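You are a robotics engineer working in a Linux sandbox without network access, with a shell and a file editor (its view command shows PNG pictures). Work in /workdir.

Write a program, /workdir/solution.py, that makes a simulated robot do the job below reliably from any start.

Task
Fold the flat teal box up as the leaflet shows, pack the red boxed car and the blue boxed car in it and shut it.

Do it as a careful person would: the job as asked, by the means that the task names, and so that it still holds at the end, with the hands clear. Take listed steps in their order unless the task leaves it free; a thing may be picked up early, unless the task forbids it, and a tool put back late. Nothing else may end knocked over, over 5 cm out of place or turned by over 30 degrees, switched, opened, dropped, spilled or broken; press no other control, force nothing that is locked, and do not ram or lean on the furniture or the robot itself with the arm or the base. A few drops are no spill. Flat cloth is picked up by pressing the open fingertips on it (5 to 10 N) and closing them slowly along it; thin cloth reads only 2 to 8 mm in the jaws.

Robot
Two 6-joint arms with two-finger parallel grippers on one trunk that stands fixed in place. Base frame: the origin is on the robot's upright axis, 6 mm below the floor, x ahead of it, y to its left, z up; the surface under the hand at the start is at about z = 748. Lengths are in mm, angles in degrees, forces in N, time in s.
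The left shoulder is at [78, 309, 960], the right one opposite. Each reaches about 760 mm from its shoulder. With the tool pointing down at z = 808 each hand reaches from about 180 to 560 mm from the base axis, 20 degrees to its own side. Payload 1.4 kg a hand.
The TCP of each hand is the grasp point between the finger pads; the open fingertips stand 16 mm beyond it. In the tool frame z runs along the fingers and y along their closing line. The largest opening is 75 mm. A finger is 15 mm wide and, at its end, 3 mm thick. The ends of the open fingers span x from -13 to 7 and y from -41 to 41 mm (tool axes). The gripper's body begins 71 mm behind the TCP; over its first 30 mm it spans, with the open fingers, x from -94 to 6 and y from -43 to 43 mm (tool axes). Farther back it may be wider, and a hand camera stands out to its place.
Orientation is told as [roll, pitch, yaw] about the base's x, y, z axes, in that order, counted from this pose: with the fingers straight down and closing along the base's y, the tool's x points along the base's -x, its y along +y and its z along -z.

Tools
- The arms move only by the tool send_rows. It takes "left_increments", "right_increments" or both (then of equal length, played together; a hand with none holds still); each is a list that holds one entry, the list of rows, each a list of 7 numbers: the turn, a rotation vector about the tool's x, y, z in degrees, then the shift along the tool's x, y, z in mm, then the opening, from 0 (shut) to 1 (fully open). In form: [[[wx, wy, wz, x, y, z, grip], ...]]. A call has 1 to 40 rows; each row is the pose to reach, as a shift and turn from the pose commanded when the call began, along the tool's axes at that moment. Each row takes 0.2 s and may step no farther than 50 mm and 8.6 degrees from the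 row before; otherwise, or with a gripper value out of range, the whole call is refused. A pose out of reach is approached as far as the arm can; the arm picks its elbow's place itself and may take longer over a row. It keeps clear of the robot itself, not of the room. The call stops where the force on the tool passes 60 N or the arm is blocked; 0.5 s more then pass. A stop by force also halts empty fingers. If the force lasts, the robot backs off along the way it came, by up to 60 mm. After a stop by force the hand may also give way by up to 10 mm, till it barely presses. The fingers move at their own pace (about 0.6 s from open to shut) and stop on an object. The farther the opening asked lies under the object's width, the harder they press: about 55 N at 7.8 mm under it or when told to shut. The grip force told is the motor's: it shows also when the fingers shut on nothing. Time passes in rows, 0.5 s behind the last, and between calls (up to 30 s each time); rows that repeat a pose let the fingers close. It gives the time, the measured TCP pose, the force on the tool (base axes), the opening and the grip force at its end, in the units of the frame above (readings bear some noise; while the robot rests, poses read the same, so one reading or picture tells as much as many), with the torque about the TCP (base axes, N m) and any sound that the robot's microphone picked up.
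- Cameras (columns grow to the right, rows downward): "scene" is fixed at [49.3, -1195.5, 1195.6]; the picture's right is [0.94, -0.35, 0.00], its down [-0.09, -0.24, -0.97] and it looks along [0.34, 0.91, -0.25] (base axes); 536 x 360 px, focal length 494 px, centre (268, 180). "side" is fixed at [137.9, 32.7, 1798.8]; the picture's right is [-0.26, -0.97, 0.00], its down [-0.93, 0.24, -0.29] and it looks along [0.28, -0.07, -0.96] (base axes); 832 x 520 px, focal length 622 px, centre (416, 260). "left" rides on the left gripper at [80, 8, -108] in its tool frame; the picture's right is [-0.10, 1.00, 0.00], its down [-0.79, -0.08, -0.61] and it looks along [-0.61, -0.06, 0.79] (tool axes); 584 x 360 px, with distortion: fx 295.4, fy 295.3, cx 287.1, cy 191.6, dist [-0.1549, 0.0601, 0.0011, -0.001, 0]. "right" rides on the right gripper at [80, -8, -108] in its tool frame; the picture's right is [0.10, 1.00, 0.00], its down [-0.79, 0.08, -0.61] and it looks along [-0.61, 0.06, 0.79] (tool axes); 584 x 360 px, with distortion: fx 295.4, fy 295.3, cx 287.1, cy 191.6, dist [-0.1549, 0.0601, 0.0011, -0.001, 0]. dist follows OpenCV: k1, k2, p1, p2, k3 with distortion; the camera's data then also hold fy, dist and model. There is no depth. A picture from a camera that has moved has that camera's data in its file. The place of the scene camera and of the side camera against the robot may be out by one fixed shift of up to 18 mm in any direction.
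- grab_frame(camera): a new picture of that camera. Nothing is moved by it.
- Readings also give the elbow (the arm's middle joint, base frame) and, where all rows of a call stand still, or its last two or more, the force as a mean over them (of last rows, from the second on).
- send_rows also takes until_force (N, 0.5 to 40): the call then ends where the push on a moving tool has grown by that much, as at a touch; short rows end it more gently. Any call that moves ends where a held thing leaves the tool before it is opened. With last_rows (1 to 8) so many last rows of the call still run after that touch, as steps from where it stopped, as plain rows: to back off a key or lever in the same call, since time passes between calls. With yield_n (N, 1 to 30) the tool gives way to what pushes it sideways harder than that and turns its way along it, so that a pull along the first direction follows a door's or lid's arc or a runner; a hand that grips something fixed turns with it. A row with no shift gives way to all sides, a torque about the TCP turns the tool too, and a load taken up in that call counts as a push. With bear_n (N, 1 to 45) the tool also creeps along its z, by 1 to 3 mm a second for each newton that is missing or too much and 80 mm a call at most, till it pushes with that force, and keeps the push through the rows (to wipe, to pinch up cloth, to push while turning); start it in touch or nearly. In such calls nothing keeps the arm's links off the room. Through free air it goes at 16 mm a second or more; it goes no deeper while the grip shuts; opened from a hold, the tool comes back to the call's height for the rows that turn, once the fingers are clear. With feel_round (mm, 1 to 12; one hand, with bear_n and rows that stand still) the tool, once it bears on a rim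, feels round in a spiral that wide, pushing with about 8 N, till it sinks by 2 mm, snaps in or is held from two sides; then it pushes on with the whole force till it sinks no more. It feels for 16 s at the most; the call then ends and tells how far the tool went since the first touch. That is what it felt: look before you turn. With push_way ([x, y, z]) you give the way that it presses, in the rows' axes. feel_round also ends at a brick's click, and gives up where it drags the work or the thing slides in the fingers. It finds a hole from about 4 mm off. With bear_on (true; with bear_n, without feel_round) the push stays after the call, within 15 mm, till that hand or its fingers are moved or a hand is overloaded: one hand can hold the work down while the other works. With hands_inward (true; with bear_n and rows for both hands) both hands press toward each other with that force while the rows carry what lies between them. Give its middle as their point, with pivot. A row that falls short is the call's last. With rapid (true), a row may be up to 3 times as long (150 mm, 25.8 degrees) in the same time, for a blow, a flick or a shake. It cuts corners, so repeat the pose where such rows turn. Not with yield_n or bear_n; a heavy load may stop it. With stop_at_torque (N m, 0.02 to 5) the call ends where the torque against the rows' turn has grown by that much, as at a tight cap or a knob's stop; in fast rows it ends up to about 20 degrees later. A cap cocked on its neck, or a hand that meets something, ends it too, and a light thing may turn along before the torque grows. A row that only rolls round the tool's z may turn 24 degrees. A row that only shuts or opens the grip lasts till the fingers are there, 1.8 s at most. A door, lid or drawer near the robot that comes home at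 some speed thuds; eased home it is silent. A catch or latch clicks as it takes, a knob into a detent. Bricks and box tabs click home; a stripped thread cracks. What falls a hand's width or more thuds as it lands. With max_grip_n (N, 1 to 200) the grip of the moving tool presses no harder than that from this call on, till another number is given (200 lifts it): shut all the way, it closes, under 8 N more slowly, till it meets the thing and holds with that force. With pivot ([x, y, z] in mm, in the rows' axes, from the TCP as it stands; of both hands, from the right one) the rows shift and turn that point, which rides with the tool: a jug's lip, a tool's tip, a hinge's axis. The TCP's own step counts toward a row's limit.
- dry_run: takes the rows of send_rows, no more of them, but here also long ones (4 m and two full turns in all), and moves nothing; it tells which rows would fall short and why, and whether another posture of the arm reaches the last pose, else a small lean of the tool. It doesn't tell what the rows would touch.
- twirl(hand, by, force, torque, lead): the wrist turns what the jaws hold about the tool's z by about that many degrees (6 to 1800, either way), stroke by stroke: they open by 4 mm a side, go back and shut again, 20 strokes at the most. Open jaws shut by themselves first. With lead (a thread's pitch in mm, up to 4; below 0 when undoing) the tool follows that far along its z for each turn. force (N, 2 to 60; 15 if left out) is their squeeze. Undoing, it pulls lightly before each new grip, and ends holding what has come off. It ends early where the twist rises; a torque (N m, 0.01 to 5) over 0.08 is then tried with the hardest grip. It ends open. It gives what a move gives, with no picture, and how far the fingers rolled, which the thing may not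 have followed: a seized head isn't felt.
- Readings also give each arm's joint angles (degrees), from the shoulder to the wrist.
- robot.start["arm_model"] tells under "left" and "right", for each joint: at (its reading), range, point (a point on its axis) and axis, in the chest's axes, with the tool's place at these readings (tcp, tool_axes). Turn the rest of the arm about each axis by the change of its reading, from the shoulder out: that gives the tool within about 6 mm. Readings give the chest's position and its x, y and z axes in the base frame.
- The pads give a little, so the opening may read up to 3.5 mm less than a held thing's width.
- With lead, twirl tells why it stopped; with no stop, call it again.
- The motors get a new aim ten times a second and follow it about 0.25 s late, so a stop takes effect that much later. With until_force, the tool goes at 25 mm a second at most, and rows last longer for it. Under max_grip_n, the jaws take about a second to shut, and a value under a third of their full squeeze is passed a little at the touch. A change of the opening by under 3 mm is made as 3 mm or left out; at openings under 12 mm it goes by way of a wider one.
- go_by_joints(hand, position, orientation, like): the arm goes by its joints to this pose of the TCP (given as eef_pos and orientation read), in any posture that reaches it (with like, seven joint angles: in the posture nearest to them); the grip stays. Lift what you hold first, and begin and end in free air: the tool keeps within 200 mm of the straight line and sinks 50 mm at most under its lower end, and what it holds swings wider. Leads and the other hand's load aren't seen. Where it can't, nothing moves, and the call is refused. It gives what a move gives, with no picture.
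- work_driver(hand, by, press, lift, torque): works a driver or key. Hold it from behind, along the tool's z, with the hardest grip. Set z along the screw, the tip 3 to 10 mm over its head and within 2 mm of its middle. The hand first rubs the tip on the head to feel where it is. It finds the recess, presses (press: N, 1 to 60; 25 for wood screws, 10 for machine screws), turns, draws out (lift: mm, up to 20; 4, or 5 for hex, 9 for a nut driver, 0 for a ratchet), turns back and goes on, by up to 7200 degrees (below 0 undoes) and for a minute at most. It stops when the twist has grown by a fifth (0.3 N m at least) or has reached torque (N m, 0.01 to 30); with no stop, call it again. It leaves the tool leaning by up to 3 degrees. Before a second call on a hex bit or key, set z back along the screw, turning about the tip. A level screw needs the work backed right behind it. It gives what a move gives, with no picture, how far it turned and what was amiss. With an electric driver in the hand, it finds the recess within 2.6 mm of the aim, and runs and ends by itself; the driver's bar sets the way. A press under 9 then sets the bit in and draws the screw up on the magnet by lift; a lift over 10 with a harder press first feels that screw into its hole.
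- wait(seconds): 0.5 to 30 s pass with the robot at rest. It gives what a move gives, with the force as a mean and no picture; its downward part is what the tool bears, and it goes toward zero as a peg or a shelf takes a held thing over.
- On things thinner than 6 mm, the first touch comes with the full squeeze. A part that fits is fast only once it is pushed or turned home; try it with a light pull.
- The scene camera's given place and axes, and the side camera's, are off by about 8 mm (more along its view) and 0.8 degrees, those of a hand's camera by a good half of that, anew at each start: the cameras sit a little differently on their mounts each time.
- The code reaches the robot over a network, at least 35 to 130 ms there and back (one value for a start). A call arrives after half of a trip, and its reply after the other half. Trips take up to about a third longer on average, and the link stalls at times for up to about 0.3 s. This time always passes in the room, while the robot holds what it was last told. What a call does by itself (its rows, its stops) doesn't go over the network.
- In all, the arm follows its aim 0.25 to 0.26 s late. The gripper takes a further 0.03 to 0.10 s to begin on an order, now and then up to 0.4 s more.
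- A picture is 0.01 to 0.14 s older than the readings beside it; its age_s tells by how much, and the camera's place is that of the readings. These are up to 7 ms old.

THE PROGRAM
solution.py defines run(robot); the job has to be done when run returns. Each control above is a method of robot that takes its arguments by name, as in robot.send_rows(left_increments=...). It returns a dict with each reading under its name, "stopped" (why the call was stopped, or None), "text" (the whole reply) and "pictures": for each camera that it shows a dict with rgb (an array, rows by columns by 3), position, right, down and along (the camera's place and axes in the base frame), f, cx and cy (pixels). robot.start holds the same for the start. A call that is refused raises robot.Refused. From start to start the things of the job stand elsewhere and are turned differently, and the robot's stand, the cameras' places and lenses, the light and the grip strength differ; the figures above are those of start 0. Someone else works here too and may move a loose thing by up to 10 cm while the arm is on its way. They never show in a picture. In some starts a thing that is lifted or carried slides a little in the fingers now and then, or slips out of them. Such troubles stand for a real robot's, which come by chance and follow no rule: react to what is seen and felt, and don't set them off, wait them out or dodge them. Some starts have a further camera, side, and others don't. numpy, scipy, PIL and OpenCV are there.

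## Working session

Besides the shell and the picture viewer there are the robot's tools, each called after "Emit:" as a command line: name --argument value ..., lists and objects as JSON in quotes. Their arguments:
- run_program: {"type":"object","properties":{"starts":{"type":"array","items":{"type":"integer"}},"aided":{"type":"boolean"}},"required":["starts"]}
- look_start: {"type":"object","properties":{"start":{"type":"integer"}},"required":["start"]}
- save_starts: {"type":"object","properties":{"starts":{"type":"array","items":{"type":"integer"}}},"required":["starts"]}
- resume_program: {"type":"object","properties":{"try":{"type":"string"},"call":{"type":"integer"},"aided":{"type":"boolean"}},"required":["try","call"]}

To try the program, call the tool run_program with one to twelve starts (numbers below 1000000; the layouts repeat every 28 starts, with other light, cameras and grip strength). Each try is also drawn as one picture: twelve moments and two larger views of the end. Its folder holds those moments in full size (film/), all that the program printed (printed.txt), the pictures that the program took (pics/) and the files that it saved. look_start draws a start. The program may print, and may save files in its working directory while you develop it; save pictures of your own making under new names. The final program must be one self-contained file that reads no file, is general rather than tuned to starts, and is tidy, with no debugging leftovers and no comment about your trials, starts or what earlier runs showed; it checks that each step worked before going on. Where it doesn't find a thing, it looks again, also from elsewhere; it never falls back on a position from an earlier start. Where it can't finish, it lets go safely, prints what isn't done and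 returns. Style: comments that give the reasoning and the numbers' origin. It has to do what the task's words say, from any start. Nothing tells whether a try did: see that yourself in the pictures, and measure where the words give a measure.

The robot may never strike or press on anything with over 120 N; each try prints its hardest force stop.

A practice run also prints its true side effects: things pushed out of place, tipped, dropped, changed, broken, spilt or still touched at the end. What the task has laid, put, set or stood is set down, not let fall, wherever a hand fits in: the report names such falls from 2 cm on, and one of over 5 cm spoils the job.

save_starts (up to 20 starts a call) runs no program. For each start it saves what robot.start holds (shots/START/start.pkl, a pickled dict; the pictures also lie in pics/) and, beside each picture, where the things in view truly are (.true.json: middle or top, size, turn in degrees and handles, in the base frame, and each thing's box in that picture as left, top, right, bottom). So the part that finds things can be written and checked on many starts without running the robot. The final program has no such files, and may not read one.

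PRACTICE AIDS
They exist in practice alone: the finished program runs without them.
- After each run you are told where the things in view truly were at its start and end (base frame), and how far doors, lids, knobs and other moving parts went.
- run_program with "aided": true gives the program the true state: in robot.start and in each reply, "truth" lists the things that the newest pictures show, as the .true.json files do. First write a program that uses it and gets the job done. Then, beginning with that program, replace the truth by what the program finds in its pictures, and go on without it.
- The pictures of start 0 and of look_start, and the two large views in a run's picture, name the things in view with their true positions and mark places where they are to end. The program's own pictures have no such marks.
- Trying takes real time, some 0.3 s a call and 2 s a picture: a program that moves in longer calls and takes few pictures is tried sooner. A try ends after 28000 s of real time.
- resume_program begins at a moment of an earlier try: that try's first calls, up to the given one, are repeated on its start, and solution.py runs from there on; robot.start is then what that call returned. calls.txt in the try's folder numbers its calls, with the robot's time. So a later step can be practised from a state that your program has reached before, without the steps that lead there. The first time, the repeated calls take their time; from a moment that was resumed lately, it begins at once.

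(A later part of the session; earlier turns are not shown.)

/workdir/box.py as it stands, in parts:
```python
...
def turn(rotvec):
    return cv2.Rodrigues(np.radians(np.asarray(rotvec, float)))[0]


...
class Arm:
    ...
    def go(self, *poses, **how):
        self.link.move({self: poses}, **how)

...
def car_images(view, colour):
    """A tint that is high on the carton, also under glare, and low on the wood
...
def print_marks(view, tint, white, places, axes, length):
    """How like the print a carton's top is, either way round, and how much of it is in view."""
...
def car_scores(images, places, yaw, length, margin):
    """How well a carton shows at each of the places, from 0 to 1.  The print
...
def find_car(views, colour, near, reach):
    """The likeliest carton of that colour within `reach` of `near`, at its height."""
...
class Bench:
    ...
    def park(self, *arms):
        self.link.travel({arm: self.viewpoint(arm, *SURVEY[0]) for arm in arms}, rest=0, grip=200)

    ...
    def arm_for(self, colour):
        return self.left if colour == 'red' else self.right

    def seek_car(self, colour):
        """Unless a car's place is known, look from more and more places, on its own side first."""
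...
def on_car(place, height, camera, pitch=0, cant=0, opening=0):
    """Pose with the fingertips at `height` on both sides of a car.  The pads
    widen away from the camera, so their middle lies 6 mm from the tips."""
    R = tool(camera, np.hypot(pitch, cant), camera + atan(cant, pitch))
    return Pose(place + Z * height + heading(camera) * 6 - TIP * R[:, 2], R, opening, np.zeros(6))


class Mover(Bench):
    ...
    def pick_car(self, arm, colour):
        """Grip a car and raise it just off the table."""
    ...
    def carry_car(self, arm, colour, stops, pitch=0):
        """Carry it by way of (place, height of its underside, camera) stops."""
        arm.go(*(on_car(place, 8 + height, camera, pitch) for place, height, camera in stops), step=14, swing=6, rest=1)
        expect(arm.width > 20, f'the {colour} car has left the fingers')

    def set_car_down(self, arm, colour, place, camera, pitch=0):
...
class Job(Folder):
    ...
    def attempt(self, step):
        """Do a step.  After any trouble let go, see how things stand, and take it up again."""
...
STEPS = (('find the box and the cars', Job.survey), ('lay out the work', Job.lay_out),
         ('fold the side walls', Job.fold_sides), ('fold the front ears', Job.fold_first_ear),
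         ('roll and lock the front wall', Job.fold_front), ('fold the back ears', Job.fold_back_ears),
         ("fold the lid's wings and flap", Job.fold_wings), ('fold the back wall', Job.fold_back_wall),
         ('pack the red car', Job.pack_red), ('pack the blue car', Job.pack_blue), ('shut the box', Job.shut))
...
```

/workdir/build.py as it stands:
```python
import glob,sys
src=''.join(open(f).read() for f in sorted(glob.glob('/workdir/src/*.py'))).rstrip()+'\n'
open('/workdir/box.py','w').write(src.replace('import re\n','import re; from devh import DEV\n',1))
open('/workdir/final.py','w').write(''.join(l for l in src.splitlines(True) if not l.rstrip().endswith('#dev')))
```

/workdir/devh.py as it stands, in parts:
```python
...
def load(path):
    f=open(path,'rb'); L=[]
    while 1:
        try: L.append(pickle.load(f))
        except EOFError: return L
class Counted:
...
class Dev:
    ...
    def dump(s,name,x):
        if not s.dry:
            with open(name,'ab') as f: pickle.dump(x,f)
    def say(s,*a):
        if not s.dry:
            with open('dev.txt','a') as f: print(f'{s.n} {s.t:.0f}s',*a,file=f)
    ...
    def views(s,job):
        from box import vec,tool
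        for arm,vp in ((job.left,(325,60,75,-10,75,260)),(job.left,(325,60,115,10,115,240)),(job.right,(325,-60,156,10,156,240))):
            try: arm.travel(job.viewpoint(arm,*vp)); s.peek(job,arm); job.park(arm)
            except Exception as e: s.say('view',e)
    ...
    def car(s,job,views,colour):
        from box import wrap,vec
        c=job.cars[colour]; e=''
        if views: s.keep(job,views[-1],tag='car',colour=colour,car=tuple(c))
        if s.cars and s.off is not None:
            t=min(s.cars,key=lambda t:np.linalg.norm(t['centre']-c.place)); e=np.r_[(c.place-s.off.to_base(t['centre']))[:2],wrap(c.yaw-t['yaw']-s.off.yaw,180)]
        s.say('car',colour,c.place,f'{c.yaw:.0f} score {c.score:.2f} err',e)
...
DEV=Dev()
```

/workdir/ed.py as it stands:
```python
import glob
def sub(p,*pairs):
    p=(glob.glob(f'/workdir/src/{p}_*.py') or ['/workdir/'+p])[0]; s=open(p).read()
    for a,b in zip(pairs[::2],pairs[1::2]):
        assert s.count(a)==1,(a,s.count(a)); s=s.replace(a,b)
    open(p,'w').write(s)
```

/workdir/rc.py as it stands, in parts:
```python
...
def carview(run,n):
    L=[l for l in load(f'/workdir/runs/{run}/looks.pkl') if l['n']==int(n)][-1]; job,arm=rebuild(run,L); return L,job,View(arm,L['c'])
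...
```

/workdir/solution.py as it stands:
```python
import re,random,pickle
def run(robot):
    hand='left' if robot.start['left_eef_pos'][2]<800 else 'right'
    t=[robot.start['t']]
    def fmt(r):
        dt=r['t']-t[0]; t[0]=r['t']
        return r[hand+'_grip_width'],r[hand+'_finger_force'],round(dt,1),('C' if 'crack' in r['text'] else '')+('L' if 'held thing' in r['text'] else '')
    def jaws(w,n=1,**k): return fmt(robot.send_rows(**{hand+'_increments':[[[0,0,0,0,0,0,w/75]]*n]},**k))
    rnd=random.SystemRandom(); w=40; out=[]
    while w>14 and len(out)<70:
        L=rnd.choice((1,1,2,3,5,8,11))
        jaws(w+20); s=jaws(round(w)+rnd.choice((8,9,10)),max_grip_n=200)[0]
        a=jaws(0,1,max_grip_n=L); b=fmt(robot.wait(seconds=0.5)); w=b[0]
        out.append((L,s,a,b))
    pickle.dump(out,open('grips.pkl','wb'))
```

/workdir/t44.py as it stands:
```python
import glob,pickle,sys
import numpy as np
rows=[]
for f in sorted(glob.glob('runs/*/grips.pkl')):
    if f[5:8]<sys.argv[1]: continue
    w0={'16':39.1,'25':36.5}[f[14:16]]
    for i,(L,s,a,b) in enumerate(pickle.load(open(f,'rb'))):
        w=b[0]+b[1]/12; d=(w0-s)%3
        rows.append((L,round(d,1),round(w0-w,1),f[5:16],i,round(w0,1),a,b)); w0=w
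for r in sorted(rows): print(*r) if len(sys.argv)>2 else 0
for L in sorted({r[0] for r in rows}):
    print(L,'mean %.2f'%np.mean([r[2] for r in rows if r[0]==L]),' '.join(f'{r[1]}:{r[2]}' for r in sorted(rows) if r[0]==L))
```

```bash
cd /workdir && python t44.py 100 v
```

```text
1 0.0 0.2 101_start25 65 21.4 (21.1, 3.2, 1.8, '') (20.9, 3.5, 1.2, '')
1 0.1 0.1 100_start16 59 19.3 (19.2, 0.9, 1.4, '') (19.2, 1.0, 1.0, '')
1 0.2 -0.1 101_start25 35 22.2 (21.9, 4.5, 1.4, '') (21.9, 4.2, 1.1, '')
1 0.2 0.1 100_start16 53 19.4 (19.2, 0.8, 1.4, '') (19.2, 1.5, 1.1, '')
1 0.3 -0.1 101_start25 60 21.3 (21.3, 0.8, 1.5, '') (21.3, 1.2, 1.1, '')
1 0.3 -0.0 101_start25 56 21.3 (20.9, 3.8, 1.5, '') (20.9, 4.8, 1.1, '')
1 0.3 0.3 100_start16 26 19.5 (18.9, 4.0, 1.3, '') (18.9, 3.6, 1.1, '')
1 0.4 -0.1 100_start16 2 37.0 (36.9, 2.4, 1.4, '') (36.9, 2.3, 1.0, '')
1 0.4 -0.0 100_start16 58 19.3 (19.2, 1.6, 1.4, '') (19.2, 1.8, 1.0, '')
1 0.4 0.1 101_start25 0 36.5 (36.3, 0.3, 1.5, '') (36.3, 1.6, 1.1, '')
1 0.5 -0.3 100_start16 49 19.1 (18.9, 6.3, 1.9, '') (18.9, 6.0, 1.0, '')
1 0.5 -0.2 101_start25 50 21.1 (21.1, 3.0, 1.4, '') (21.1, 2.3, 1.1, '')
1 0.5 0.2 101_start25 18 25.1 (24.5, 3.8, 2.0, '') (24.5, 3.9, 1.1, '')
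1 0.6 -0.1 100_start16 52 19.2 (19.2, 2.6, 1.2, '') (19.2, 2.3, 1.0, '')
1 0.6 0.1 100_start16 68 19.2 (18.6, 6.4, 1.8, '') (18.6, 5.8, 1.1, '')
1 0.7 -0.0 101_start25 55 21.3 (21.1, 2.6, 1.2, '') (21.1, 2.3, 1.1, '')
1 0.9 0.1 101_start25 58 21.3 (20.7, 5.8, 2.2, '') (20.7, 5.8, 1.1, '')
1 0.9 1.1 100_start16 13 22.6 (21.1, 4.3, 1.9, '') (21.1, 4.7, 1.1, '')
1 1.0 0.1 100_start16 28 19.3 (18.9, 4.0, 1.4, '') (18.9, 4.1, 1.0, '')
1 1.2 0.0 101_start25 31 22.4 (22.0, 4.1, 1.2, '') (22.0, 4.2, 1.1, '')
1 1.2 0.1 100_start16 62 19.2 (18.6, 5.8, 1.9, '') (18.6, 5.7, 1.1, '')
1 1.2 0.2 101_start25 49 21.3 (20.7, 5.3, 1.9, '') (20.7, 5.3, 1.1, '')
1 1.4 0.0 100_start16 23 19.1 (18.6, 5.6, 1.9, '') (18.6, 6.1, 1.1, '')
1 1.4 -0.0 100_start16 69 19.1 (18.6, 5.6, 1.9, '') (18.6, 6.1, 1.0, '')
1 1.4 0.1 100_start16 64 19.4 (18.9, 4.2, 1.4, '') (18.9, 4.2, 1.0, '')
1 1.5 0.1 100_start16 66 19.2 (18.6, 6.3, 1.8, '') (18.6, 5.7, 1.1, '')
1 1.5 7.6 100_start16 7 31.6 (25.4, 0.1, 2.7, '') (23.6, 4.8, 1.1, '')
1 1.6 0.0 100_start16 56 19.3 (18.9, 5.4, 1.2, '') (18.9, 5.0, 1.0, '')
1 1.7 2.0 100_start16 15 21.2 (18.6, 18.4, 1.9, '') (18.9, 4.1, 1.1, '')
1 1.8 0.4 101_start25 38 22.1 (21.3, 5.8, 1.9, '') (21.3, 5.4, 1.1, '')
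1 2.0 0.3 100_start16 30 19.4 (18.6, 5.8, 2.1, '') (18.6, 6.1, 1.0, '')
1 2.0 0.4 100_start16 48 19.4 (18.3, 21.7, 1.4, '') (18.6, 5.6, 1.0, '')
1 2.1 0.4 100_start16 45 19.5 (18.6, 5.8, 2.1, '') (18.6, 5.9, 1.0, '')
1 2.1 0.5 101_start25 29 22.9 (21.9, 5.2, 1.9, '') (21.9, 6.1, 1.1, '')
1 2.2 -0.2 101_start25 12 25.2 (25.3, 1.6, 1.5, '') (25.3, 2.1, 1.1, '')
1 2.3 0.4 101_start25 27 23.0 (22.0, 21.0, 1.4, '') (22.2, 4.9, 1.1, '')
1 2.4 -0.3 100_start16 34 19.2 (19.2, 2.3, 1.4, '') (19.2, 2.9, 1.0, '')
1 2.4 -0.1 101_start25 48 21.2 (21.3, 2.0, 1.4, '') (21.1, 2.4, 1.1, '')
1 2.4 -0.1 101_start25 59 21.2 (21.1, 1.6, 1.4, '') (21.1, 2.2, 1.1, '')
1 2.4 0.7 101_start25 9 26.9 (25.8, 3.1, 2.1, '') (25.8, 3.8, 1.2, '')
1 2.4 1.1 101_start25 8 28.0 (26.4, 4.6, 2.1, '') (26.4, 5.5, 1.1, '')
1 2.5 0.0 101_start25 30 22.4 (22.2, 2.6, 1.4, '') (22.2, 2.4, 1.1, '')
1 2.5 6.4 101_start25 5 35.1 (30.2, 13.1, 2.2, 'C') (27.4, 15.7, 1.1, '')
1 2.6 0.6 101_start25 24 24.0 (23.0, 5.4, 2.2, '') (23.0, 4.5, 1.2, '')
1 2.7 -0.0 101_start25 42 21.9 (21.7, 2.9, 1.4, '') (21.7, 2.6, 1.1, '')
2 0.1 0.9 101_start25 11 26.2 (25.1, 3.6, 2.2, '') (24.9, 4.0, 1.1, '')
2 0.3 0.1 101_start25 69 21.1 (20.3, 17.1, 1.2, '') (20.5, 6.1, 1.1, '')
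2 0.6 -0.0 101_start25 34 22.2 (22.0, 2.5, 1.4, '') (22.0, 1.9, 1.1, '')
2 1.1 0.4 101_start25 1 36.4 (35.7, 3.2, 1.4, '') (35.7, 3.5, 1.2, '')
2 1.4 0.0 100_start16 46 19.1 (18.6, 6.3, 1.9, '') (18.6, 5.9, 1.0, '')
2 1.5 0.1 101_start25 4 35.1 (34.6, 5.1, 1.4, '') (34.6, 5.6, 1.1, '')
2 1.6 -0.0 100_start16 57 19.3 (18.6, 5.6, 1.3, '') (18.9, 5.3, 1.1, '')
2 1.9 0.2 101_start25 45 21.8 (20.7, 20.6, 1.2, '') (21.1, 5.6, 1.1, '')
2 2.1 0.3 100_start16 20 19.4 (18.6, 6.5, 1.8, '') (18.6, 6.2, 1.1, '')
2 2.1 0.3 100_start16 40 19.4 (18.6, 5.6, 1.9, '') (18.6, 6.6, 1.1, '')
2 2.1 0.4 100_start16 22 19.5 (18.6, 5.9, 1.9, '') (18.6, 6.3, 1.0, '')
2 2.2 0.5 101_start25 19 24.8 (23.8, 20.2, 1.4, '') (23.9, 4.8, 1.1, '')
2 2.3 -0.3 100_start16 63 19.1 (19.2, 2.0, 1.3, '') (19.2, 2.4, 1.1, '')
2 2.4 -0.2 100_start16 41 19.2 (19.2, 2.8, 1.3, '') (19.2, 2.1, 1.1, '')
2 2.4 -0.1 100_start16 27 19.2 (19.2, 1.9, 1.3, '') (19.2, 1.4, 1.1, '')
2 2.4 0.3 101_start25 13 25.5 (24.7, 6.4, 1.9, '') (24.7, 6.1, 1.1, '')
2 2.4 0.5 101_start25 26 23.5 (22.6, 21.2, 1.4, '') (22.6, 5.2, 1.1, '')
2 2.5 -0.1 100_start16 11 22.7 (22.6, 1.9, 1.4, '') (22.6, 2.2, 1.3, '')
2 2.7 0.1 100_start16 38 19.2 (18.6, 6.4, 1.9, '') (18.6, 6.4, 1.0, '')
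3 0.5 -0.1 101_start25 25 23.4 (23.0, 5.3, 1.4, '') (23.0, 5.9, 1.1, '')
3 0.5 -0.0 100_start16 8 24.0 (23.6, 5.4, 1.4, '') (23.6, 5.3, 1.0, '')
3 0.5 0.0 100_start16 24 19.1 (18.6, 6.3, 1.4, '') (18.6, 5.8, 1.0, '')
3 0.6 -0.1 101_start25 68 21.0 (20.9, 2.6, 1.2, '') (20.9, 2.3, 1.1, '')
3 0.6 0.0 101_start25 21 24.1 (23.6, 5.2, 1.4, '') (23.6, 5.5, 1.2, '')
3 0.8 0.1 101_start25 17 25.2 (24.5, 7.0, 1.5, '') (24.5, 6.8, 1.1, '')
3 0.8 0.2 100_start16 36 19.4 (18.6, 6.7, 1.3, '') (18.6, 6.7, 1.1, '')
3 1.4 0.1 100_start16 5 34.9 (34.4, 5.1, 1.4, '') (34.4, 5.0, 1.0, '')
3 1.4 0.2 101_start25 36 22.2 (21.5, 6.4, 2.0, '') (21.5, 6.0, 1.1, '')
3 1.5 0.1 100_start16 18 19.2 (18.6, 6.6, 1.9, '') (18.6, 6.8, 1.0, '')
3 1.6 -0.2 101_start25 3 35.0 (34.6, 6.1, 1.4, '') (34.6, 6.6, 1.1, '')
3 1.8 1.1 100_start16 10 23.8 (22.3, 4.9, 1.9, '') (22.3, 5.1, 1.0, '')
3 2.0 0.1 100_start16 43 19.4 (18.6, 7.5, 1.4, '') (18.6, 8.5, 1.1, '')
3 2.2 0.9 100_start16 1 37.9 (36.6, 4.6, 1.4, '') (36.6, 5.1, 1.0, '')
3 2.3 -0.3 100_start16 31 19.1 (19.2, 2.4, 1.4, '') (19.2, 2.1, 1.1, '')
3 2.6 -0.0 100_start16 50 19.4 (19.2, 2.0, 1.3, '') (19.2, 2.7, 1.1, '')
3 2.7 0.0 100_start16 61 19.2 (18.9, 3.4, 1.4, '') (18.9, 3.3, 1.0, '')
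3 2.9 0.3 101_start25 33 22.4 (21.7, 5.2, 1.9, '') (21.7, 5.5, 1.1, '')
5 0.4 -0.1 100_start16 55 19.3 (18.9, 5.2, 1.4, '') (18.9, 5.1, 1.0, '')
5 0.5 1.6 100_start16 4 36.5 (34.4, 5.8, 1.5, 'C') (34.4, 6.1, 1.1, '')
5 0.8 -0.0 101_start25 54 21.2 (20.7, 6.8, 1.4, '') (20.7, 6.7, 1.1, '')
5 0.9 0.0 101_start25 23 24.0 (23.4, 6.3, 1.4, '') (23.4, 6.7, 1.1, '')
5 1.0 0.0 100_start16 17 19.3 (18.6, 7.6, 1.4, '') (18.6, 7.7, 1.1, '')
5 1.0 0.1 100_start16 54 19.3 (18.9, 3.7, 1.3, '') (18.9, 4.3, 1.1, '')
5 1.0 0.1 101_start25 41 22.0 (21.3, 6.8, 1.4, '') (21.3, 7.1, 1.1, '')
5 1.1 0.3 101_start25 62 21.4 (20.5, 6.3, 1.9, '') (20.5, 6.7, 1.2, '')
5 1.1 0.6 100_start16 3 37.1 (36.0, 5.7, 1.4, '') (36.0, 5.5, 1.1, '')
5 1.2 0.1 101_start25 7 28.1 (27.7, 3.7, 1.4, '') (27.7, 3.3, 1.1, '')
5 1.2 0.1 101_start25 51 21.3 (20.5, 8.3, 1.4, '') (20.5, 8.5, 1.1, '')
5 1.2 1.2 100_start16 0 39.1 (37.5, 4.3, 1.5, '') (37.5, 4.6, 1.1, '')
5 1.3 -0.0 101_start25 66 21.2 (20.5, 9.2, 1.4, '') (20.5, 8.7, 1.1, '')
5 1.4 -0.1 100_start16 67 19.1 (18.6, 7.1, 1.9, '') (18.6, 6.9, 1.0, '')
5 1.4 0.1 100_start16 35 19.4 (18.6, 8.5, 1.3, '') (18.6, 9.1, 1.1, '')
5 2.4 0.1 100_start16 65 19.2 (18.6, 7.2, 2.1, '') (18.6, 6.6, 1.0, '')
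5 2.4 0.1 101_start25 46 21.6 (20.9, 6.0, 2.2, '') (20.9, 6.3, 1.1, '')
5 2.4 0.2 101_start25 47 21.4 (20.7, 6.5, 2.1, '') (20.7, 6.1, 1.1, '')
5 2.5 0.2 101_start25 20 24.3 (23.6, 4.9, 2.2, '') (23.6, 5.6, 1.1, '')
5 2.6 0.2 101_start25 67 21.2 (20.5, 6.0, 1.8, '') (20.5, 6.1, 1.1, '')
8 0.1 0.1 100_start16 60 19.3 (18.3, 11.5, 1.6, '') (18.3, 10.9, 1.0, '')
8 0.6 -0.1 100_start16 37 19.2 (18.3, 11.5, 1.4, '') (18.3, 11.1, 1.0, '')
8 1.2 -0.2 100_start16 29 19.2 (18.6, 9.0, 1.4, '') (18.6, 9.6, 1.1, '')
8 1.3 0.1 101_start25 43 21.9 (21.1, 8.2, 1.4, '') (21.1, 8.3, 1.1, '')
8 1.4 -0.1 101_start25 32 22.4 (21.7, 9.5, 1.4, '') (21.7, 9.0, 1.2, '')
8 1.5 -0.1 101_start25 37 22.0 (21.3, 9.8, 1.6, '') (21.3, 10.1, 1.1, '')
8 1.8 -0.1 101_start25 40 21.9 (21.1, 10.8, 1.5, '') (21.1, 10.6, 1.1, '')
8 1.9 0.1 100_start16 33 19.3 (18.6, 7.3, 1.2, '') (18.6, 7.0, 1.0, '')
8 2.2 0.3 101_start25 53 21.5 (20.3, 11.6, 1.5, '') (20.3, 11.3, 1.1, '')
8 2.3 0.2 100_start16 12 22.8 (21.7, 11.1, 1.6, '') (21.7, 11.0, 1.0, '')
8 2.3 0.2 100_start16 51 19.4 (18.6, 8.1, 1.6, '') (18.6, 7.8, 1.0, '')
8 2.5 0.2 100_start16 9 24.0 (22.9, 10.7, 1.6, '') (22.9, 11.3, 1.0, '')
8 2.7 0.1 101_start25 22 24.1 (23.2, 9.7, 1.6, '') (23.2, 9.1, 1.2, '')
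11 0.2 0.1 100_start16 32 19.4 (18.3, 11.7, 1.3, '') (18.3, 11.7, 1.1, '')
11 0.4 -0.3 101_start25 28 22.6 (21.9, 12.2, 1.4, '') (21.9, 12.1, 1.1, '')
11 0.4 1.0 101_start25 2 36.0 (34.4, 7.2, 1.6, '') (34.4, 6.7, 1.1, '')
11 0.5 -0.4 101_start25 63 21.1 (20.3, 14.2, 1.4, '') (20.3, 13.9, 1.1, '')
11 0.6 -0.3 101_start25 52 21.2 (20.3, 14.1, 1.4, '') (20.3, 14.4, 1.2, '')
11 0.8 0.0 101_start25 44 21.8 (20.7, 19.7, 1.5, '') (20.9, 10.2, 1.1, '')
11 0.9 -0.0 101_start25 15 25.3 (24.3, 12.9, 1.4, '') (24.3, 12.5, 1.1, '')
11 1.1 0.1 101_start25 61 21.4 (20.3, 12.5, 1.4, '') (20.3, 12.6, 1.1, '')
11 1.2 0.0 101_start25 64 21.5 (20.3, 13.8, 1.5, '') (20.3, 13.7, 1.2, '')
11 1.3 -0.1 101_start25 10 26.1 (25.1, 12.7, 1.4, '') (25.1, 12.9, 1.1, '')
11 1.4 -0.4 100_start16 21 19.1 (18.3, 14.2, 1.3, '') (18.3, 14.3, 1.1, '')
11 1.4 -0.4 100_start16 25 19.1 (18.3, 14.1, 1.2, '') (18.3, 14.1, 1.0, '')
11 1.4 -0.3 100_start16 39 19.1 (18.3, 14.1, 1.2, '') (18.3, 13.8, 1.0, '')
11 1.4 -0.0 100_start16 42 19.4 (18.3, 13.0, 1.4, '') (18.3, 13.1, 1.0, '')
11 1.5 -0.3 100_start16 19 19.2 (18.3, 14.5, 1.2, '') (18.3, 13.8, 1.0, '')
11 1.8 0.1 101_start25 16 25.3 (24.3, 10.5, 1.4, '') (24.3, 10.9, 1.1, '')
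11 2.2 0.6 101_start25 6 28.7 (27.0, 13.4, 1.4, '') (27.0, 13.1, 1.1, '')
11 2.2 3.2 100_start16 6 34.8 (33.2, 12.7, 1.4, '') (31.0, 7.5, 1.0, '')
11 2.3 -0.3 100_start16 47 19.1 (18.6, 10.0, 1.5, '') (18.6, 9.9, 1.1, '')
11 2.3 0.0 101_start25 57 21.3 (20.5, 9.5, 1.6, '') (20.5, 9.3, 1.1, '')
11 2.4 -0.1 101_start25 14 25.2 (24.5, 9.8, 1.6, '') (24.5, 10.0, 1.1, '')
11 2.4 -0.1 101_start25 39 21.8 (21.1, 10.0, 1.6, '') (21.1, 9.2, 1.2, '')
11 2.4 -0.0 100_start16 16 19.2 (18.3, 11.5, 1.6, '') (18.3, 11.7, 1.0, '')
11 2.5 0.3 100_start16 14 21.5 (20.5, 9.8, 1.3, '') (20.5, 8.8, 1.1, '')
11 2.8 -0.2 100_start16 44 19.3 (18.6, 10.6, 1.5, '') (18.6, 10.3, 1.1, '')
1 mean 0.49 0.0:0.2 0.1:0.1 0.2:-0.1 0.2:0.1 0.3:-0.1 0.3:-0.0 0.3:0.3 0.4:-0.1 0.4:-0.0 0.4:0.1 0.5:-0.3 0.5:-0.2 0.5:0.2 0.6:-0.1 0.6:0.1 0.7:-0.0 0.9:0.1 0.9:1.1 1.0:0.1 1.2:0.0 1.2:0.1 1.2:0.2 1.4:0.0 1.4:-0.0 1.4:0.1 1.5:0.1 1.5:7.6 1.6:0.0 1.7:2.0 1.8:0.4 2.0:0.3 2.0:0.4 2.1:0.4 2.1:0.5 2.2:-0.2 2.3:0.4 2.4:-0.3 2.4:-0.1 2.4:-0.1 2.4:0.7 2.4:1.1 2.5:0.0 2.5:6.4 2.6:0.6 2.7:-0.0
2 mean 0.18 0.1:0.9 0.3:0.1 0.6:-0.0 1.1:0.4 1.4:0.0 1.5:0.1 1.6:-0.0 1.9:0.2 2.1:0.3 2.1:0.3 2.1:0.4 2.2:0.5 2.3:-0.3 2.4:-0.2 2.4:-0.1 2.4:0.3 2.4:0.5 2.5:-0.1 2.7:0.1
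3 mean 0.13 0.5:-0.1 0.5:-0.0 0.5:0.0 0.6:-0.1 0.6:0.0 0.8:0.1 0.8:0.2 1.4:0.1 1.4:0.2 1.5:0.1 1.6:-0.2 1.8:1.1 2.0:0.1 2.2:0.9 2.3:-0.3 2.6:-0.0 2.7:0.0 2.9:0.3
5 mean 0.24 0.4:-0.1 0.5:1.6 0.8:-0.0 0.9:0.0 1.0:0.0 1.0:0.1 1.0:0.1 1.1:0.3 1.1:0.6 1.2:0.1 1.2:0.1 1.2:1.2 1.3:-0.0 1.4:-0.1 1.4:0.1 2.4:0.1 2.4:0.1 2.4:0.2 2.5:0.2 2.6:0.2
8 mean 0.05 0.1:0.1 0.6:-0.1 1.2:-0.2 1.3:0.1 1.4:-0.1 1.5:-0.1 1.8:-0.1 1.9:0.1 2.2:0.3 2.3:0.2 2.3:0.2 2.5:0.2 2.7:0.1
11 mean 0.09 0.2:0.1 0.4:-0.3 0.4:1.0 0.5:-0.4 0.6:-0.3 0.8:0.0 0.9:-0.0 1.1:0.1 1.2:0.0 1.3:-0.1 1.4:-0.4 1.4:-0.4 1.4:-0.3 1.4:-0.0 1.5:-0.3 1.8:0.1 2.2:0.6 2.2:3.2 2.3:-0.3 2.3:0.0 2.4:-0.1 2.4:-0.1 2.4:-0.0 2.5:0.3 2.8:-0.2
```

```bash
cd /workdir && sed -n 30,200p src/f*.py; cat > t45.py <<'E'
import glob
from devh import *
for r in sorted(glob.glob('runs/087*')):
    s=load(r+'/start.pkl')[0]; size=[t for t in s['truth'] if t['name']=='boxed car'][0]['size']
    print(r[5:],size,[round(l['car'][2]-size[0],1) for l in load(r+'/looks.pkl') if l['tag']=='car'])
E
python t45.py
```

```text
def outline_marks(view, tint, places, axes, length, margin):
    """How clearly the tint ends at each side of a carton, and how much of that side is in view."""
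    rim, out = places[:, None] + length * CAR_RIM[:, :2] @ axes.T, CAR_RIM[:, 2:] @ axes.T
    # The outline runs along the foot of the sides in view and the top of the others.
    outline = rim + Z * CAR_HEIGHT * (np.sum((view.eye - rim) * out, axis=2, keepdims=True) < 0)
    pixels = view.pixels(np.array([outline + k * margin * out for k in (-1.2, -0.7, -0.2, 1.3)]))
    *inside, outside = sample(tint, pixels)             # one of the inner probes meets the top's thin border
    free = view.lookup(view.free, pixels[0])
    return np.array([np.tanh((np.max(inside, axis=0) - outside) / 0.1) * free, free]).reshape(2, -1, 4, 6).mean(3)


def print_marks(view, tint, white, places, axes, length):
    """How like the print a carton's top is, either way round, and how much of it is in view."""
    pixels = view.pixels(places[:, None] + Z * CAR_HEIGHT + length * CAR_TOP @ axes.T)
    free = view.lookup(view.free, pixels)
    weights = free / (free.sum(1, keepdims=True) + 1e-6)

    def covariance(a, b):
        return np.sum(weights * a * b, -1) - np.sum(weights * a, -1) * np.sum(weights * b, -1)

    prints, white = np.array([[CAR_PRINT], [CAR_PRINT[::-1]]]), sample(white, pixels).astype(float)
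    likeness = covariance(prints, white) / np.sqrt((covariance(prints, prints) + .1) * (covariance(white, white) + 20))
    coloured = np.clip(-covariance(prints, view.lookup(tint, pixels)) / 0.03, 0, 1)
    seen = np.tile(free.mean(1) ** 2, (2, 1))
    return np.array([(likeness * coloured * seen).T, seen.T])


def car_scores(images, places, yaw, length, margin):
    """How well a carton shows at each of the places, from 0 to 1.  The print
    counts most, since the outline is lost against a mat of the same colour."""
    axes = turn(Z * yaw)[:, :2]
    total, seen = sum(np.dstack([outline_marks(view, tint, places, axes, length, margin),
                                 print_marks(view, tint, white, places, axes, length)])
                      for view, (tint, white) in images.items()
                      if view.lookup(view.free, view.pixels(places + Z * CAR_HEIGHT / 2)).any())
    marks = total / np.maximum(seen, 1)
    return np.sort(marks[:, :4], axis=1) @ vec(.12, .12, .08, .08) + 0.6 * marks[:, 4:].max(1)


def find_car(views, colour, near, reach):
    """The likeliest carton of that colour within `reach` of `near`, at its height."""
    def grid(centre, half, step):
        steps = np.arange(-half, half + 0.1, step)
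        return centre + np.array([(x, y, 0) for x in steps for y in steps])

    images, places = {view: car_images(view, colour) for view in views}, grid(near, reach, 5)
    places = places[np.any([view.lookup(cv2.dilate(tint, np.ones((35, 35))) * view.free > 0.07,
                                        view.pixels(places + Z * CAR_HEIGHT / 2))
                            for view, (tint, _) in images.items()], axis=0)]
    best = Car(near, 0, CAR_LENGTH, 0)
    if len(places) == 0:
        return best
    yaws = np.arange(0, 180, 10)
    scores = np.array([car_scores(images, places, yaw, CAR_LENGTH, 3.5) for yaw in yaws])
    for _ in range(2):
        k, at = np.unravel_index(scores.argmax(), scores.shape)
        fine = grid(places[at], 6, 1.5)
        for yaw, length in product(yaws[k] + np.arange(-7.5, 8, 2.5), CAR_LENGTH + vec(-7, -3.5, 0, 3.5, 7)):
            found = car_scores(images, fine, yaw, length, 1.5)
            if found.max() > best.score:
                best = Car(fine[found.argmax()], yaw, length, found.max())
        scores[:, np.linalg.norm(places - places[at], axis=1) < 12] = -1
    return best

087_start16 [93.0, 39.0, 26.0] [np.float64(0.0), np.float64(0.0), np.float64(-3.5), np.float64(0.0), np.float64(0.0), np.float64(0.0)]
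087_start19 [93.0, 39.0, 30.0] [np.float64(0.0), np.float64(0.0), np.float64(0.0), np.float64(0.0), np.float64(0.0), np.float64(0.0)]
087_start2 [86.0, 36.0, 30.0] [np.float64(3.5), np.float64(0.0), np.float64(0.0), np.float64(0.0), np.float64(3.5), np.float64(3.5), np.float64(3.5), np.float64(3.5)]
087_start20 [89.0, 37.0, 30.0] [np.float64(0.5), np.float64(0.5), np.float64(0.5), np.float64(0.5), np.float64(4.0), np.float64(4.0)]
087_start21 [82.0, 34.0, 28.0] [np.float64(-3.0), np.float64(0.5), np.float64(-3.0), np.float64(0.5), np.float64(0.5), np.float64(0.5), np.float64(0.5)]
087_start22 [81.0, 34.0, 26.0] [np.float64(1.5), np.float64(1.5), np.float64(1.5), np.float64(-2.0), np.float64(1.5), np.float64(1.5), np.float64(1.5)]
087_start23 [93.0, 39.0, 27.0] [np.float64(0.0), np.float64(0.0), np.float64(0.0), np.float64(0.0), np.float64(0.0), np.float64(0.0)]
087_start24 [92.0, 38.0, 27.0] [np.float64(1.0), np.float64(-2.5), np.float64(-6.0), np.float64(1.0), np.float64(-2.5), np.float64(1.0), np.float64(1.0), np.float64(1.0)]
087_start25 [87.0, 36.0, 26.0] [np.float64(-1.0), np.float64(-1.0), np.float64(-1.0), np.float64(-1.0), np.float64(-1.0), np.float64(-1.0)]
087_start26 [91.0, 38.0, 30.0] [np.float64(2.0), np.float64(2.0), np.float64(-1.5), np.float64(2.0), np.float64(2.0), np.float64(2.0)]
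087_start27 [82.0, 34.0, 30.0] [np.float64(0.5), np.float64(4.0), np.float64(4.0), np.float64(0.5), np.float64(0.5), np.float64(4.0), np.float64(4.0), np.float64(4.0)]
087_start7 [91.0, 38.0, 28.0] [np.float64(2.0), np.float64(2.0), np.float64(-1.5), np.float64(2.0), np.float64(2.0), np.float64(2.0)]
```

```bash
cd /workdir && cat rc.py | head -40; cat t35.py; cat src/g*.py
```

```text
"""replay car looks: rc.py run:n ... -> v/rc.png"""
from rl import *
def carview(run,n):
    L=[l for l in load(f'/workdir/runs/{run}/looks.pkl') if l['n']==int(n)][-1]; job,arm=rebuild(run,L); return L,job,View(arm,L['c'])
def drawcar(v,c,k,text):
    im=draw(v,None,k,text)
    for z in (0,CAR_HEIGHT):
        P=c.place+Z*z+np.array([(a*.5,b*.21,0) for a,b in((1,1),(1,-1),(-1,-1),(-1,1))])*c.length@turn(Z*c.yaw).T
        cv2.polylines(im,[((v.pixels(P)+.5)*k).astype(np.int32)],True,(0,255,0) if z else (0,0,0),1)
    return im
if __name__=='__main__':
    ims=[]
    for a in sys.argv[1:]:
        run,n=a.split(':'); L,job,v=carview(run.replace('_','_start'),n); c=Car(*L['car']) if 'car' in L else Car(NOTHING,0,0,0); ims.append(drawcar(v,c,1.1,f'{a} {c.score:.2f}'))
    ims+=[ims[0]*0]*(len(ims)%2)
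    cv2.imwrite('/workdir/v/rc.png',np.vstack([np.hstack(ims[i:i+2]) for i in range(0,len(ims),2)]))
"""score the car detector on carset: true score, error, and best false score"""
from devh import *; import box,sys; from box import *
from multiprocessing import Pool
S=pickle.load(open('carset.pkl','rb'))
if sys.argv[1:]: exec(open(sys.argv[1]).read(),box.__dict__)
def one(k):
    e=S[k]
    for v in e['views']: v.rgb=v.rgb.astype(np.float32)
    c=box.find_car(e['views'],e['colour'],e['near'],e['reach']); t=min(e['cars'],key=lambda t:norm(t[:3]-c.place)); d=norm(t[:3]-c.place); a=abs(wrap(c.yaw-t[3],180)); f=0
    if 'survey' in e['name']:
        cs=box.car_scores; box.car_scores=lambda T,P,*x:cs(T,P,*x)-9*(np.linalg.norm(P-c.place,axis=1)<45)
        f=box.find_car(e['views'],e['colour'],e['near'],e['reach']).score; box.car_scores=cs
    return e['name'].replace('_start','_'),e['colour'],c.score,d,a,f
if __name__=='__main__':
    R=Pool(2).map(one,range(len(S)),4)
    for col in('red','blue'):
        for sv in(1,0):
            r=[x for x in R if x[1]==col and ('survey' in x[0])==sv]; ok=sorted([x for x in r if x[3]<12 and x[4]<12],key=lambda x:x[2])
            print(col,'survey' if sv else 'close',len(r),f'median {np.median([x[2] for x in ok]):.2f} err {np.mean([x[3] for x in ok]):.1f},{np.mean([x[4] for x in ok]):.1f} low',*[f'{x[0]}={x[2]:.2f}' for x in ok[:5]],'WRONG',*[f'{x[0]}={x[2]:.2f}/{x[3]:.0f},{x[4]:.0f}' for x in r if x not in ok],'false',*[f'{x:.2f}' for x in sorted(x[5] for x in r)[-3:] if sv])
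# ------------------------------------------------- keeping track of the work

# Views of the left hand, mirrored for the right: x and y looked at, the
# camera's heading, lean and its heading, distance.  The first is for parking.
SURVEY = ((430, 225, 160, 15, 160, 380), (430, 50, 135, 15, 135, 390),
          (430, 30, 85, 12, 110, 360), (420, 0, 185, 18, 125, 340))
CAR_VIEWS = ((470, 200, 175, 12, 170, 310), (320, 190, 100, 5, 60, 330), (340, 290, 150, -8, 150, 340))


class Bench:
    """What is known of the box and the cars, and the looks that keep it true."""

    def __init__(self, robot):
        self.link = Link(robot)
        self.arms = self.left, self.right = self.link.arms
        self.frame = Frame(vec(390, 0, 740), 0.0)       # the first search starts here
        self.angles = dict.fromkeys(NAMES, 0.0)
        self.loose = {}                                 # creases that can spring back, with their range
        self.unsure = {}                                # those of them that were worked since last seen
        self.place = None                               # where the box should be: x, y, yaw
        self.holder = self.carrier = None               # the arm that holds a wall, or a car
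        self.cars = {}

    def other(self, arm):
        return self.right if arm is self.left else self.left

    def on_table(self, x, y, yaw=0):
        return Frame(vec(x, y, self.frame.origin[2]), yaw)

    def viewpoint(self, arm, x, y, camera, lean, toward, distance):
        R = tool(arm.sign * camera, lean, arm.sign * toward)
        # This line of sight runs through the part of the picture that the hand leaves free.
        eye = self.on_table(x, arm.sign * y).origin - R @ vec(-.38, 0, .925) * distance
        return Pose(eye - R @ vec(80, 0, -108), R, OPEN, np.zeros(6))

    def view_from(self, arm, viewpoint):
        arm.travel(self.viewpoint(arm, *viewpoint))
        arm.trim()
        return View(arm, self.link.picture(arm))

    def park(self, *arms):
        self.link.travel({arm: self.viewpoint(arm, *SURVEY[0]) for arm in arms}, rest=0, grip=200)

    def survey(self):
        """Find the flat blank and the cars, and calibrate the arms on the blank."""
        self.park(*self.arms)
        views, sights = [], []
        for arm in self.arms:
            views += [self.view_from(arm, viewpoint) for viewpoint in SURVEY]
            self.park(arm)
            self.other(arm).neighbour = arm.balls(arm.q)
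        for view in views:
            frames = [view.search(self.on_table(390, 0, yaw), {}, 200, 30, 12) for yaw in range(-120, 181, 60)]
            fit = view.fit(max(frames, key=lambda f: f[0])[1], {}, UNCALIBRATED,
                           reaches=(24, 16, 12, 8, 5, 2.5, 2.5))
            DEV.look(self, view, fit, 'survey')  #dev
            if fit.share > 0.8 and fit.found > 100:
                sights.append((view, fit))
        expect(all(sum(view.arm is arm for view, _ in sights) >= 3 for arm in self.arms), 'the blank is not in sight')
        self.frame = calibrate(self.arms, sights)
        for view in views:
            view.locate()
        self.cars = {colour: find_car(views, colour, self.on_table(400, 180 * arm.sign).origin, 280)
                     for colour, arm in zip(('red', 'blue'), self.arms)}
        DEV.anchor(self)  #dev

    # The box

    def fit_box(self, view, frame):
        angles = dict(self.angles)
        play = {name: 3 if abs(angle) > 5 or name in self.unsure else 0.7 for name, angle in angles.items()}
        fit = view.fit(frame, angles, play=play, skip=self.unsure)
        for name in filter(self.unsure.get, NAMES):
            angles[name] = fit.angles[name] = view.scan(fit, name, *self.unsure[name])
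        if self.unsure:
            fit = view.fit(self.on_table(*fit.frame.origin[:2], fit.frame.yaw), angles, play=play,
                           reaches=(5, 3.5, 2.5, 2.5))
        return fit

    def look(self, arm):
        """Bring the box's place and its creases up to date from this hand's camera."""
        def merit(fit):
            return fit.found * fit.share

        view = View(arm, self.link.picture(arm))
        fit = max((self.fit_box(view, frame) for frame in
                   (self.frame, view.search(self.frame, self.angles, 32, 8, 4)[1])), key=merit)
        if fit.share < 0.7:
            wide = view.search(self.frame, self.angles, 126, 42, 7)[1]
            fit = max(fit, self.fit_box(view, view.search(wide, self.angles, 20, 8, 4)[1]), key=merit)
        DEV.look(self, view, fit, 'look')  #dev
        expect(fit.share > 0.55 and fit.found > 30, 'the box does not look as it should')
        arm.frame, self.frame = fit.frame, self.on_table(*fit.frame.origin[:2], fit.frame.yaw)
        for name, doubt in zip(NAMES, np.sqrt(np.diag(fit.covariance))[6:]):
            if doubt < 2.6 and name in self.loose:
                self.angles[name] = fit.angles[name]
                self.unsure.pop(name, None)
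            elif name in self.unsure and abs(fit.angles[name]) < 15 and fit.seen[name] > 8:
                self.angles[name] = 0               # from above, a flat panel looks like a slightly raised one
        return view

    def find_box(self):
        """Look from farther off, with all loose creases in doubt."""
        for viewpoint, arm in product(SURVEY[:0:-1], self.arms):
            self.unsure = dict(self.loose)
            arm.travel(self.viewpoint(arm, *viewpoint))
            try:
                return self.look(arm)
            except Trouble:
                continue
            finally:
                self.park(arm)
        raise Trouble('the box is not in sight')

    def worked(self, name, peak):
        """Card that was bent to `peak` springs back to a good half of it."""
        self.angles[name] = max(self.angles[name], 0.58 * (peak - 14))
        high = np.clip(peak, self.loose.get(name, (0, 0))[1], 108)
        self.loose[name] = self.unsure[name] = (-40 if 'ear' in name else 0, high)

    def is_at(self, place, slack=1):
        return (norm(self.frame.origin[:2] - place[:2]) < 16 * slack
                and abs(wrap(self.frame.yaw - place[2])) < 5 * slack)

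    def hover(self, arm, point, R, gap=OPEN):
        """Go to a point above the work, look, and set the jaws."""
        arm.frame = self.frame
        self.link.travel({arm: arm.at(point, R, OPEN)}, rest=2, grip=200)
        arm.trim()
        view = self.look(arm)
        expect(not self.place or self.is_at(self.place, 2.5), 'the box has left its place')
        arm.go(arm.at(point, R, OPEN), arm.at(point, R, gap))
        return view

    # The cars

    def arm_for(self, colour):
        return self.left if colour == 'red' else self.right

    def seek_car(self, colour):
        """Unless a car's place is known, look from more and more places, on its own side first."""
        for arm in sorted(self.arms, key=lambda arm: arm is not self.arm_for(colour)):
            if self.cars[colour].score > CAR_SCORE:
                return
            views = []
            for viewpoint in CAR_VIEWS + SURVEY[1:3]:
                views.append(self.view_from(arm, viewpoint))
                self.cars[colour] = find_car(views, colour, self.on_table(400, 180 * arm.sign).origin, 280)
                DEV.car(self, views, colour)  #dev
                if self.cars[colour].score > CAR_SCORE + 0.08:
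                    break
            self.park(arm)
        expect(self.cars[colour].score > CAR_SCORE, f'the {colour} car is not in sight')
```

```bash
cd /workdir && cat > t46.py <<'E'
"""collect the views just before each grip"""
import glob
from rc import *
S=[]
for r in sorted(glob.glob('runs/087*')+glob.glob('runs/081*')+glob.glob('runs/073*')):
    size=[t for t in load(r+'/start.pkl')[0]['truth'] if t['name']=='boxed car'][0]['size']
    for line in open(r+'/dev.txt'):
        if 'gripped' in line:
            try: L,job,v=carview(r[5:],int(line.split()[0])-2)
            except Exception as e: continue
            v.arm=None; v.rgb=v.rgb.astype(np.uint8)
            S.append((r[5:],L['colour'],size,Car(*L['car']),v))
pickle.dump(S,open('gripset.pkl','wb')); print(len(S))
E
python t46.py
cat > t47.py <<'E'
from devh import *; import box; from box import *
from scipy.optimize import minimize
from multiprocessing import Pool
S=pickle.load(open('gripset.pkl','rb'))
def one(k):
    name,colour,size,c,v=S[k]; v.rgb=v.rgb.astype(np.float32)
    c=find_car([v],colour,c.place,15); images={v:car_images(v,colour)}; out=[c.length]
    for part in (0,1,2):
        def f(x):
            P=c.place[None]+vec(*x[:2],0); ax=turn(Z*(c.yaw+x[2]))[:,:2]
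            if part==0: return -car_scores(images,P,c.yaw+x[2],c.length+x[3],1.5)[0]
            if part==1: return -car_scores(images,P,c.yaw+x[2],c.length+x[3],0.7)[0]
            return -print_marks(v,*images[v],P,ax,c.length+x[3])[0].max()
        r=minimize(f,np.zeros(4),method='Nelder-Mead',options=dict(initial_simplex=np.r_[np.zeros((1,4)),np.eye(4)*1.5],xatol=0.1)); out.append(c.length+r.x[3])
    return name,colour,size[2],c.score,np.array(out)-size[0]
if __name__=='__main__':
    R=[r for r in Pool(2).map(one,range(len(S)),4) if r[3]>0.45]
    for sel,tag in [(lambda r:1,'all')]+[(lambda r,h=h:r[2]==h,h) for h in range(26,31)]+[(lambda r,h=h:r[1]==h,h) for h in('red','blue')]:
        E=np.array([r[4] for r in R if sel(r)]); print(tag,len(E),E.mean(0),E.std(0),E.min(0),E.max(0))
E
time python t47.py
```

```text
113
all 113 [0.7 0.8 0.  2.4] [2.  1.7 1.6 2.2] [-3.5 -3.5 -3.7 -2.3] [6.  6.2 5.  8.3]
26 22 [-0.8 -0.6 -1.5  1.2] [1.5 1.2 1.  1.8] [-3.5 -3.5 -3.7 -2.3] [1.5 1.7 0.  3.8]
27 19 [ 0.1 -0.2 -0.8  1.5] [1.2 1.  1.  1.6] [-3.  -2.1 -2.8 -1.7] [1.5 1.5 1.  4.2]
28 28 [1.  0.8 0.  2.9] [1.8 1.5 1.3 2.6] [-3.  -3.3 -3.6 -2.3] [3.5 3.5 2.5 8.3]
29 5 [-0.2  0.1 -0.6  0.8] [1.4 1.4 1.1 1.6] [-3.  -1.9 -2.3 -1.4] [0.5 1.6 0.6 2.6]
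30 39 [1.9 2.1 1.4 3.3] [1.9 1.5 1.3 1.9] [-1.5 -1.  -1.4 -0.9] [6.  6.2 5.  7.1]
red 56 [ 0.   0.1 -0.6  1.9] [1.7 1.4 1.2 2.1] [-3.5 -3.5 -3.7 -2.3] [3.5 3.2 1.9 7.1]
blue 57 [1.5 1.4 0.7 2.9] [1.9 1.8 1.7 2.2] [-3.5 -3.3 -3.6 -2.3] [6.  6.2 5.  8.3]
real	0m12.051s
user	0m22.754s
sys	0m0.568s
```

```bash
cd /workdir && python - <<'E'
from ed import sub
sub('f','''def find_car(views, colour, near, reach):
    """The likeliest carton of that colour within `reach` of `near`, at its height."""
    def grid(centre, half, step):
        steps = np.arange(-half, half + 0.1, step)
        return centre + np.array([(x, y, 0) for x in steps for y in steps])

''','''def grid(centre, half, step):
    steps = np.arange(-half, half + 0.1, step)
    return centre + np.array([(x, y, 0) for x in steps for y in steps])


def car_width(view, colour, car):
    """The width of a carton that has been found, from a closer fit of its length."""
    images, places = {view: car_images(view, colour)}, grid(car.place, 1.5, 0.5)
    return 0.42 * max(car.length + np.arange(-4, 4.1, 0.5),
                      key=lambda length: car_scores(images, places, car.yaw, length, 0.7).max())


def find_car(views, colour, near, reach):
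    """The likeliest carton of that colour within `reach` of `near`, at its height."""
''')
sub('g','''        self.cars = {}
''','''        self.cars = {}
        self.car_widths = []                            # as felt in each grip; both cartons are alike
''')
sub('h',"CAR_GRIP = 6                                # N: under 8 the jaws shut slowly, and don't crush a carton","CAR_GRIP = 4                                # N: a weak carton gives way at little more",
'''        arm.go(on_car(seen.place, 55, *grasp, 66), on_car(seen.place, 8, *grasp, 66), step=12, rest=1)
''','''        # Under a force limit the jaws shut in steps of 3 mm.  The last should end 1 mm into the carton, at 5 N.
        width = min(self.car_widths, default=car_width(views[0], colour, seen) - 0.3)
        gap = 64 + (round(width) - 1 - 64) % 3
        arm.go(on_car(seen.place, 55, *grasp, gap), on_car(seen.place, 8, *grasp, gap), step=12, rest=1)
        DEV.say('width', round(width, 1), 'gap', gap, arm.width)  #dev
''','''        self.carrier = arm
        arm.go(on_car(seen.place, 19''','''        self.carrier = arm
        self.car_widths.append(arm.width + arm.squeeze / 14)            # the pads give 1 mm under 14 N
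        arm.go(on_car(seen.place, 19''')
E
grep -n "def grid\| grid(" src/*.py; python build.py; cat > w_cars.py <<'E'
import sys; sys.path.insert(0,'/workdir')
import box
from box import *
from devh import *
box.ATTEMPTS=5; box.print=lambda *a:0
def run(robot):
    job=Job(Counted(robot)); DEV.dump('start.pkl',{k:v for k,v in robot.start.items() if k!='pictures'})
    job.attempt(STEPS[0][1])
    def again(job):
        for k in range(4):
            for colour in ('red','blue'):
                arm=job.arm_for(colour); job.seek_car(colour); cam,pitch=job.pick_car(arm,colour); p=job.cars[colour].place
                job.carry_car(arm,colour,[(p,45,cam),(p,45,cam+8),(p,11,cam)],pitch); job.set_car_down(arm,colour,p,cam,pitch); job.park(arm)
    job.attempt(again)
E
cp w_cars.py solution.py; sed -n '/def attempt/,$p' src/j*.py
```

```text
src/f_cars.py:71:def grid(centre, half, step):
src/f_cars.py:78:    images, places = {view: car_images(view, colour)}, grid(car.place, 1.5, 0.5)
src/f_cars.py:85:    images, places = {view: car_images(view, colour) for view in views}, grid(near, reach, 5)
src/f_cars.py:96:        fine = grid(places[at], 6, 1.5)
    def attempt(self, step):
        """Do a step.  After any trouble let go, see how things stand, and take it up again."""
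        for count in range(ATTEMPTS):
            try:
                if count and self.cars:
                    self.find_box()
                    if self.place:
                        self.bring(self.place, 1.8)
                step(self)
                return True
            except Trouble as trouble:
                print(trouble)
                DEV.trouble(trouble)  #dev
                self.let_go()
        return False


ATTEMPTS = 8
STEPS = (('find the box and the cars', Job.survey), ('lay out the work', Job.lay_out),
         ('fold the side walls', Job.fold_sides), ('fold the front ears', Job.fold_first_ear),
         ('roll and lock the front wall', Job.fold_front), ('fold the back ears', Job.fold_back_ears),
         ("fold the lid's wings and flap", Job.fold_wings), ('fold the back wall', Job.fold_back_wall),
         ('pack the red car', Job.pack_red), ('pack the blue car', Job.pack_blue), ('shut the box', Job.shut))


def run(robot):
    job = Job(robot)
    for k, (_, step) in enumerate(STEPS):
        if not job.attempt(step):
            print('Not done:', ', '.join(what for what, _ in STEPS[k:]))
            return
    print('The box is folded, packed and shut.')
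```

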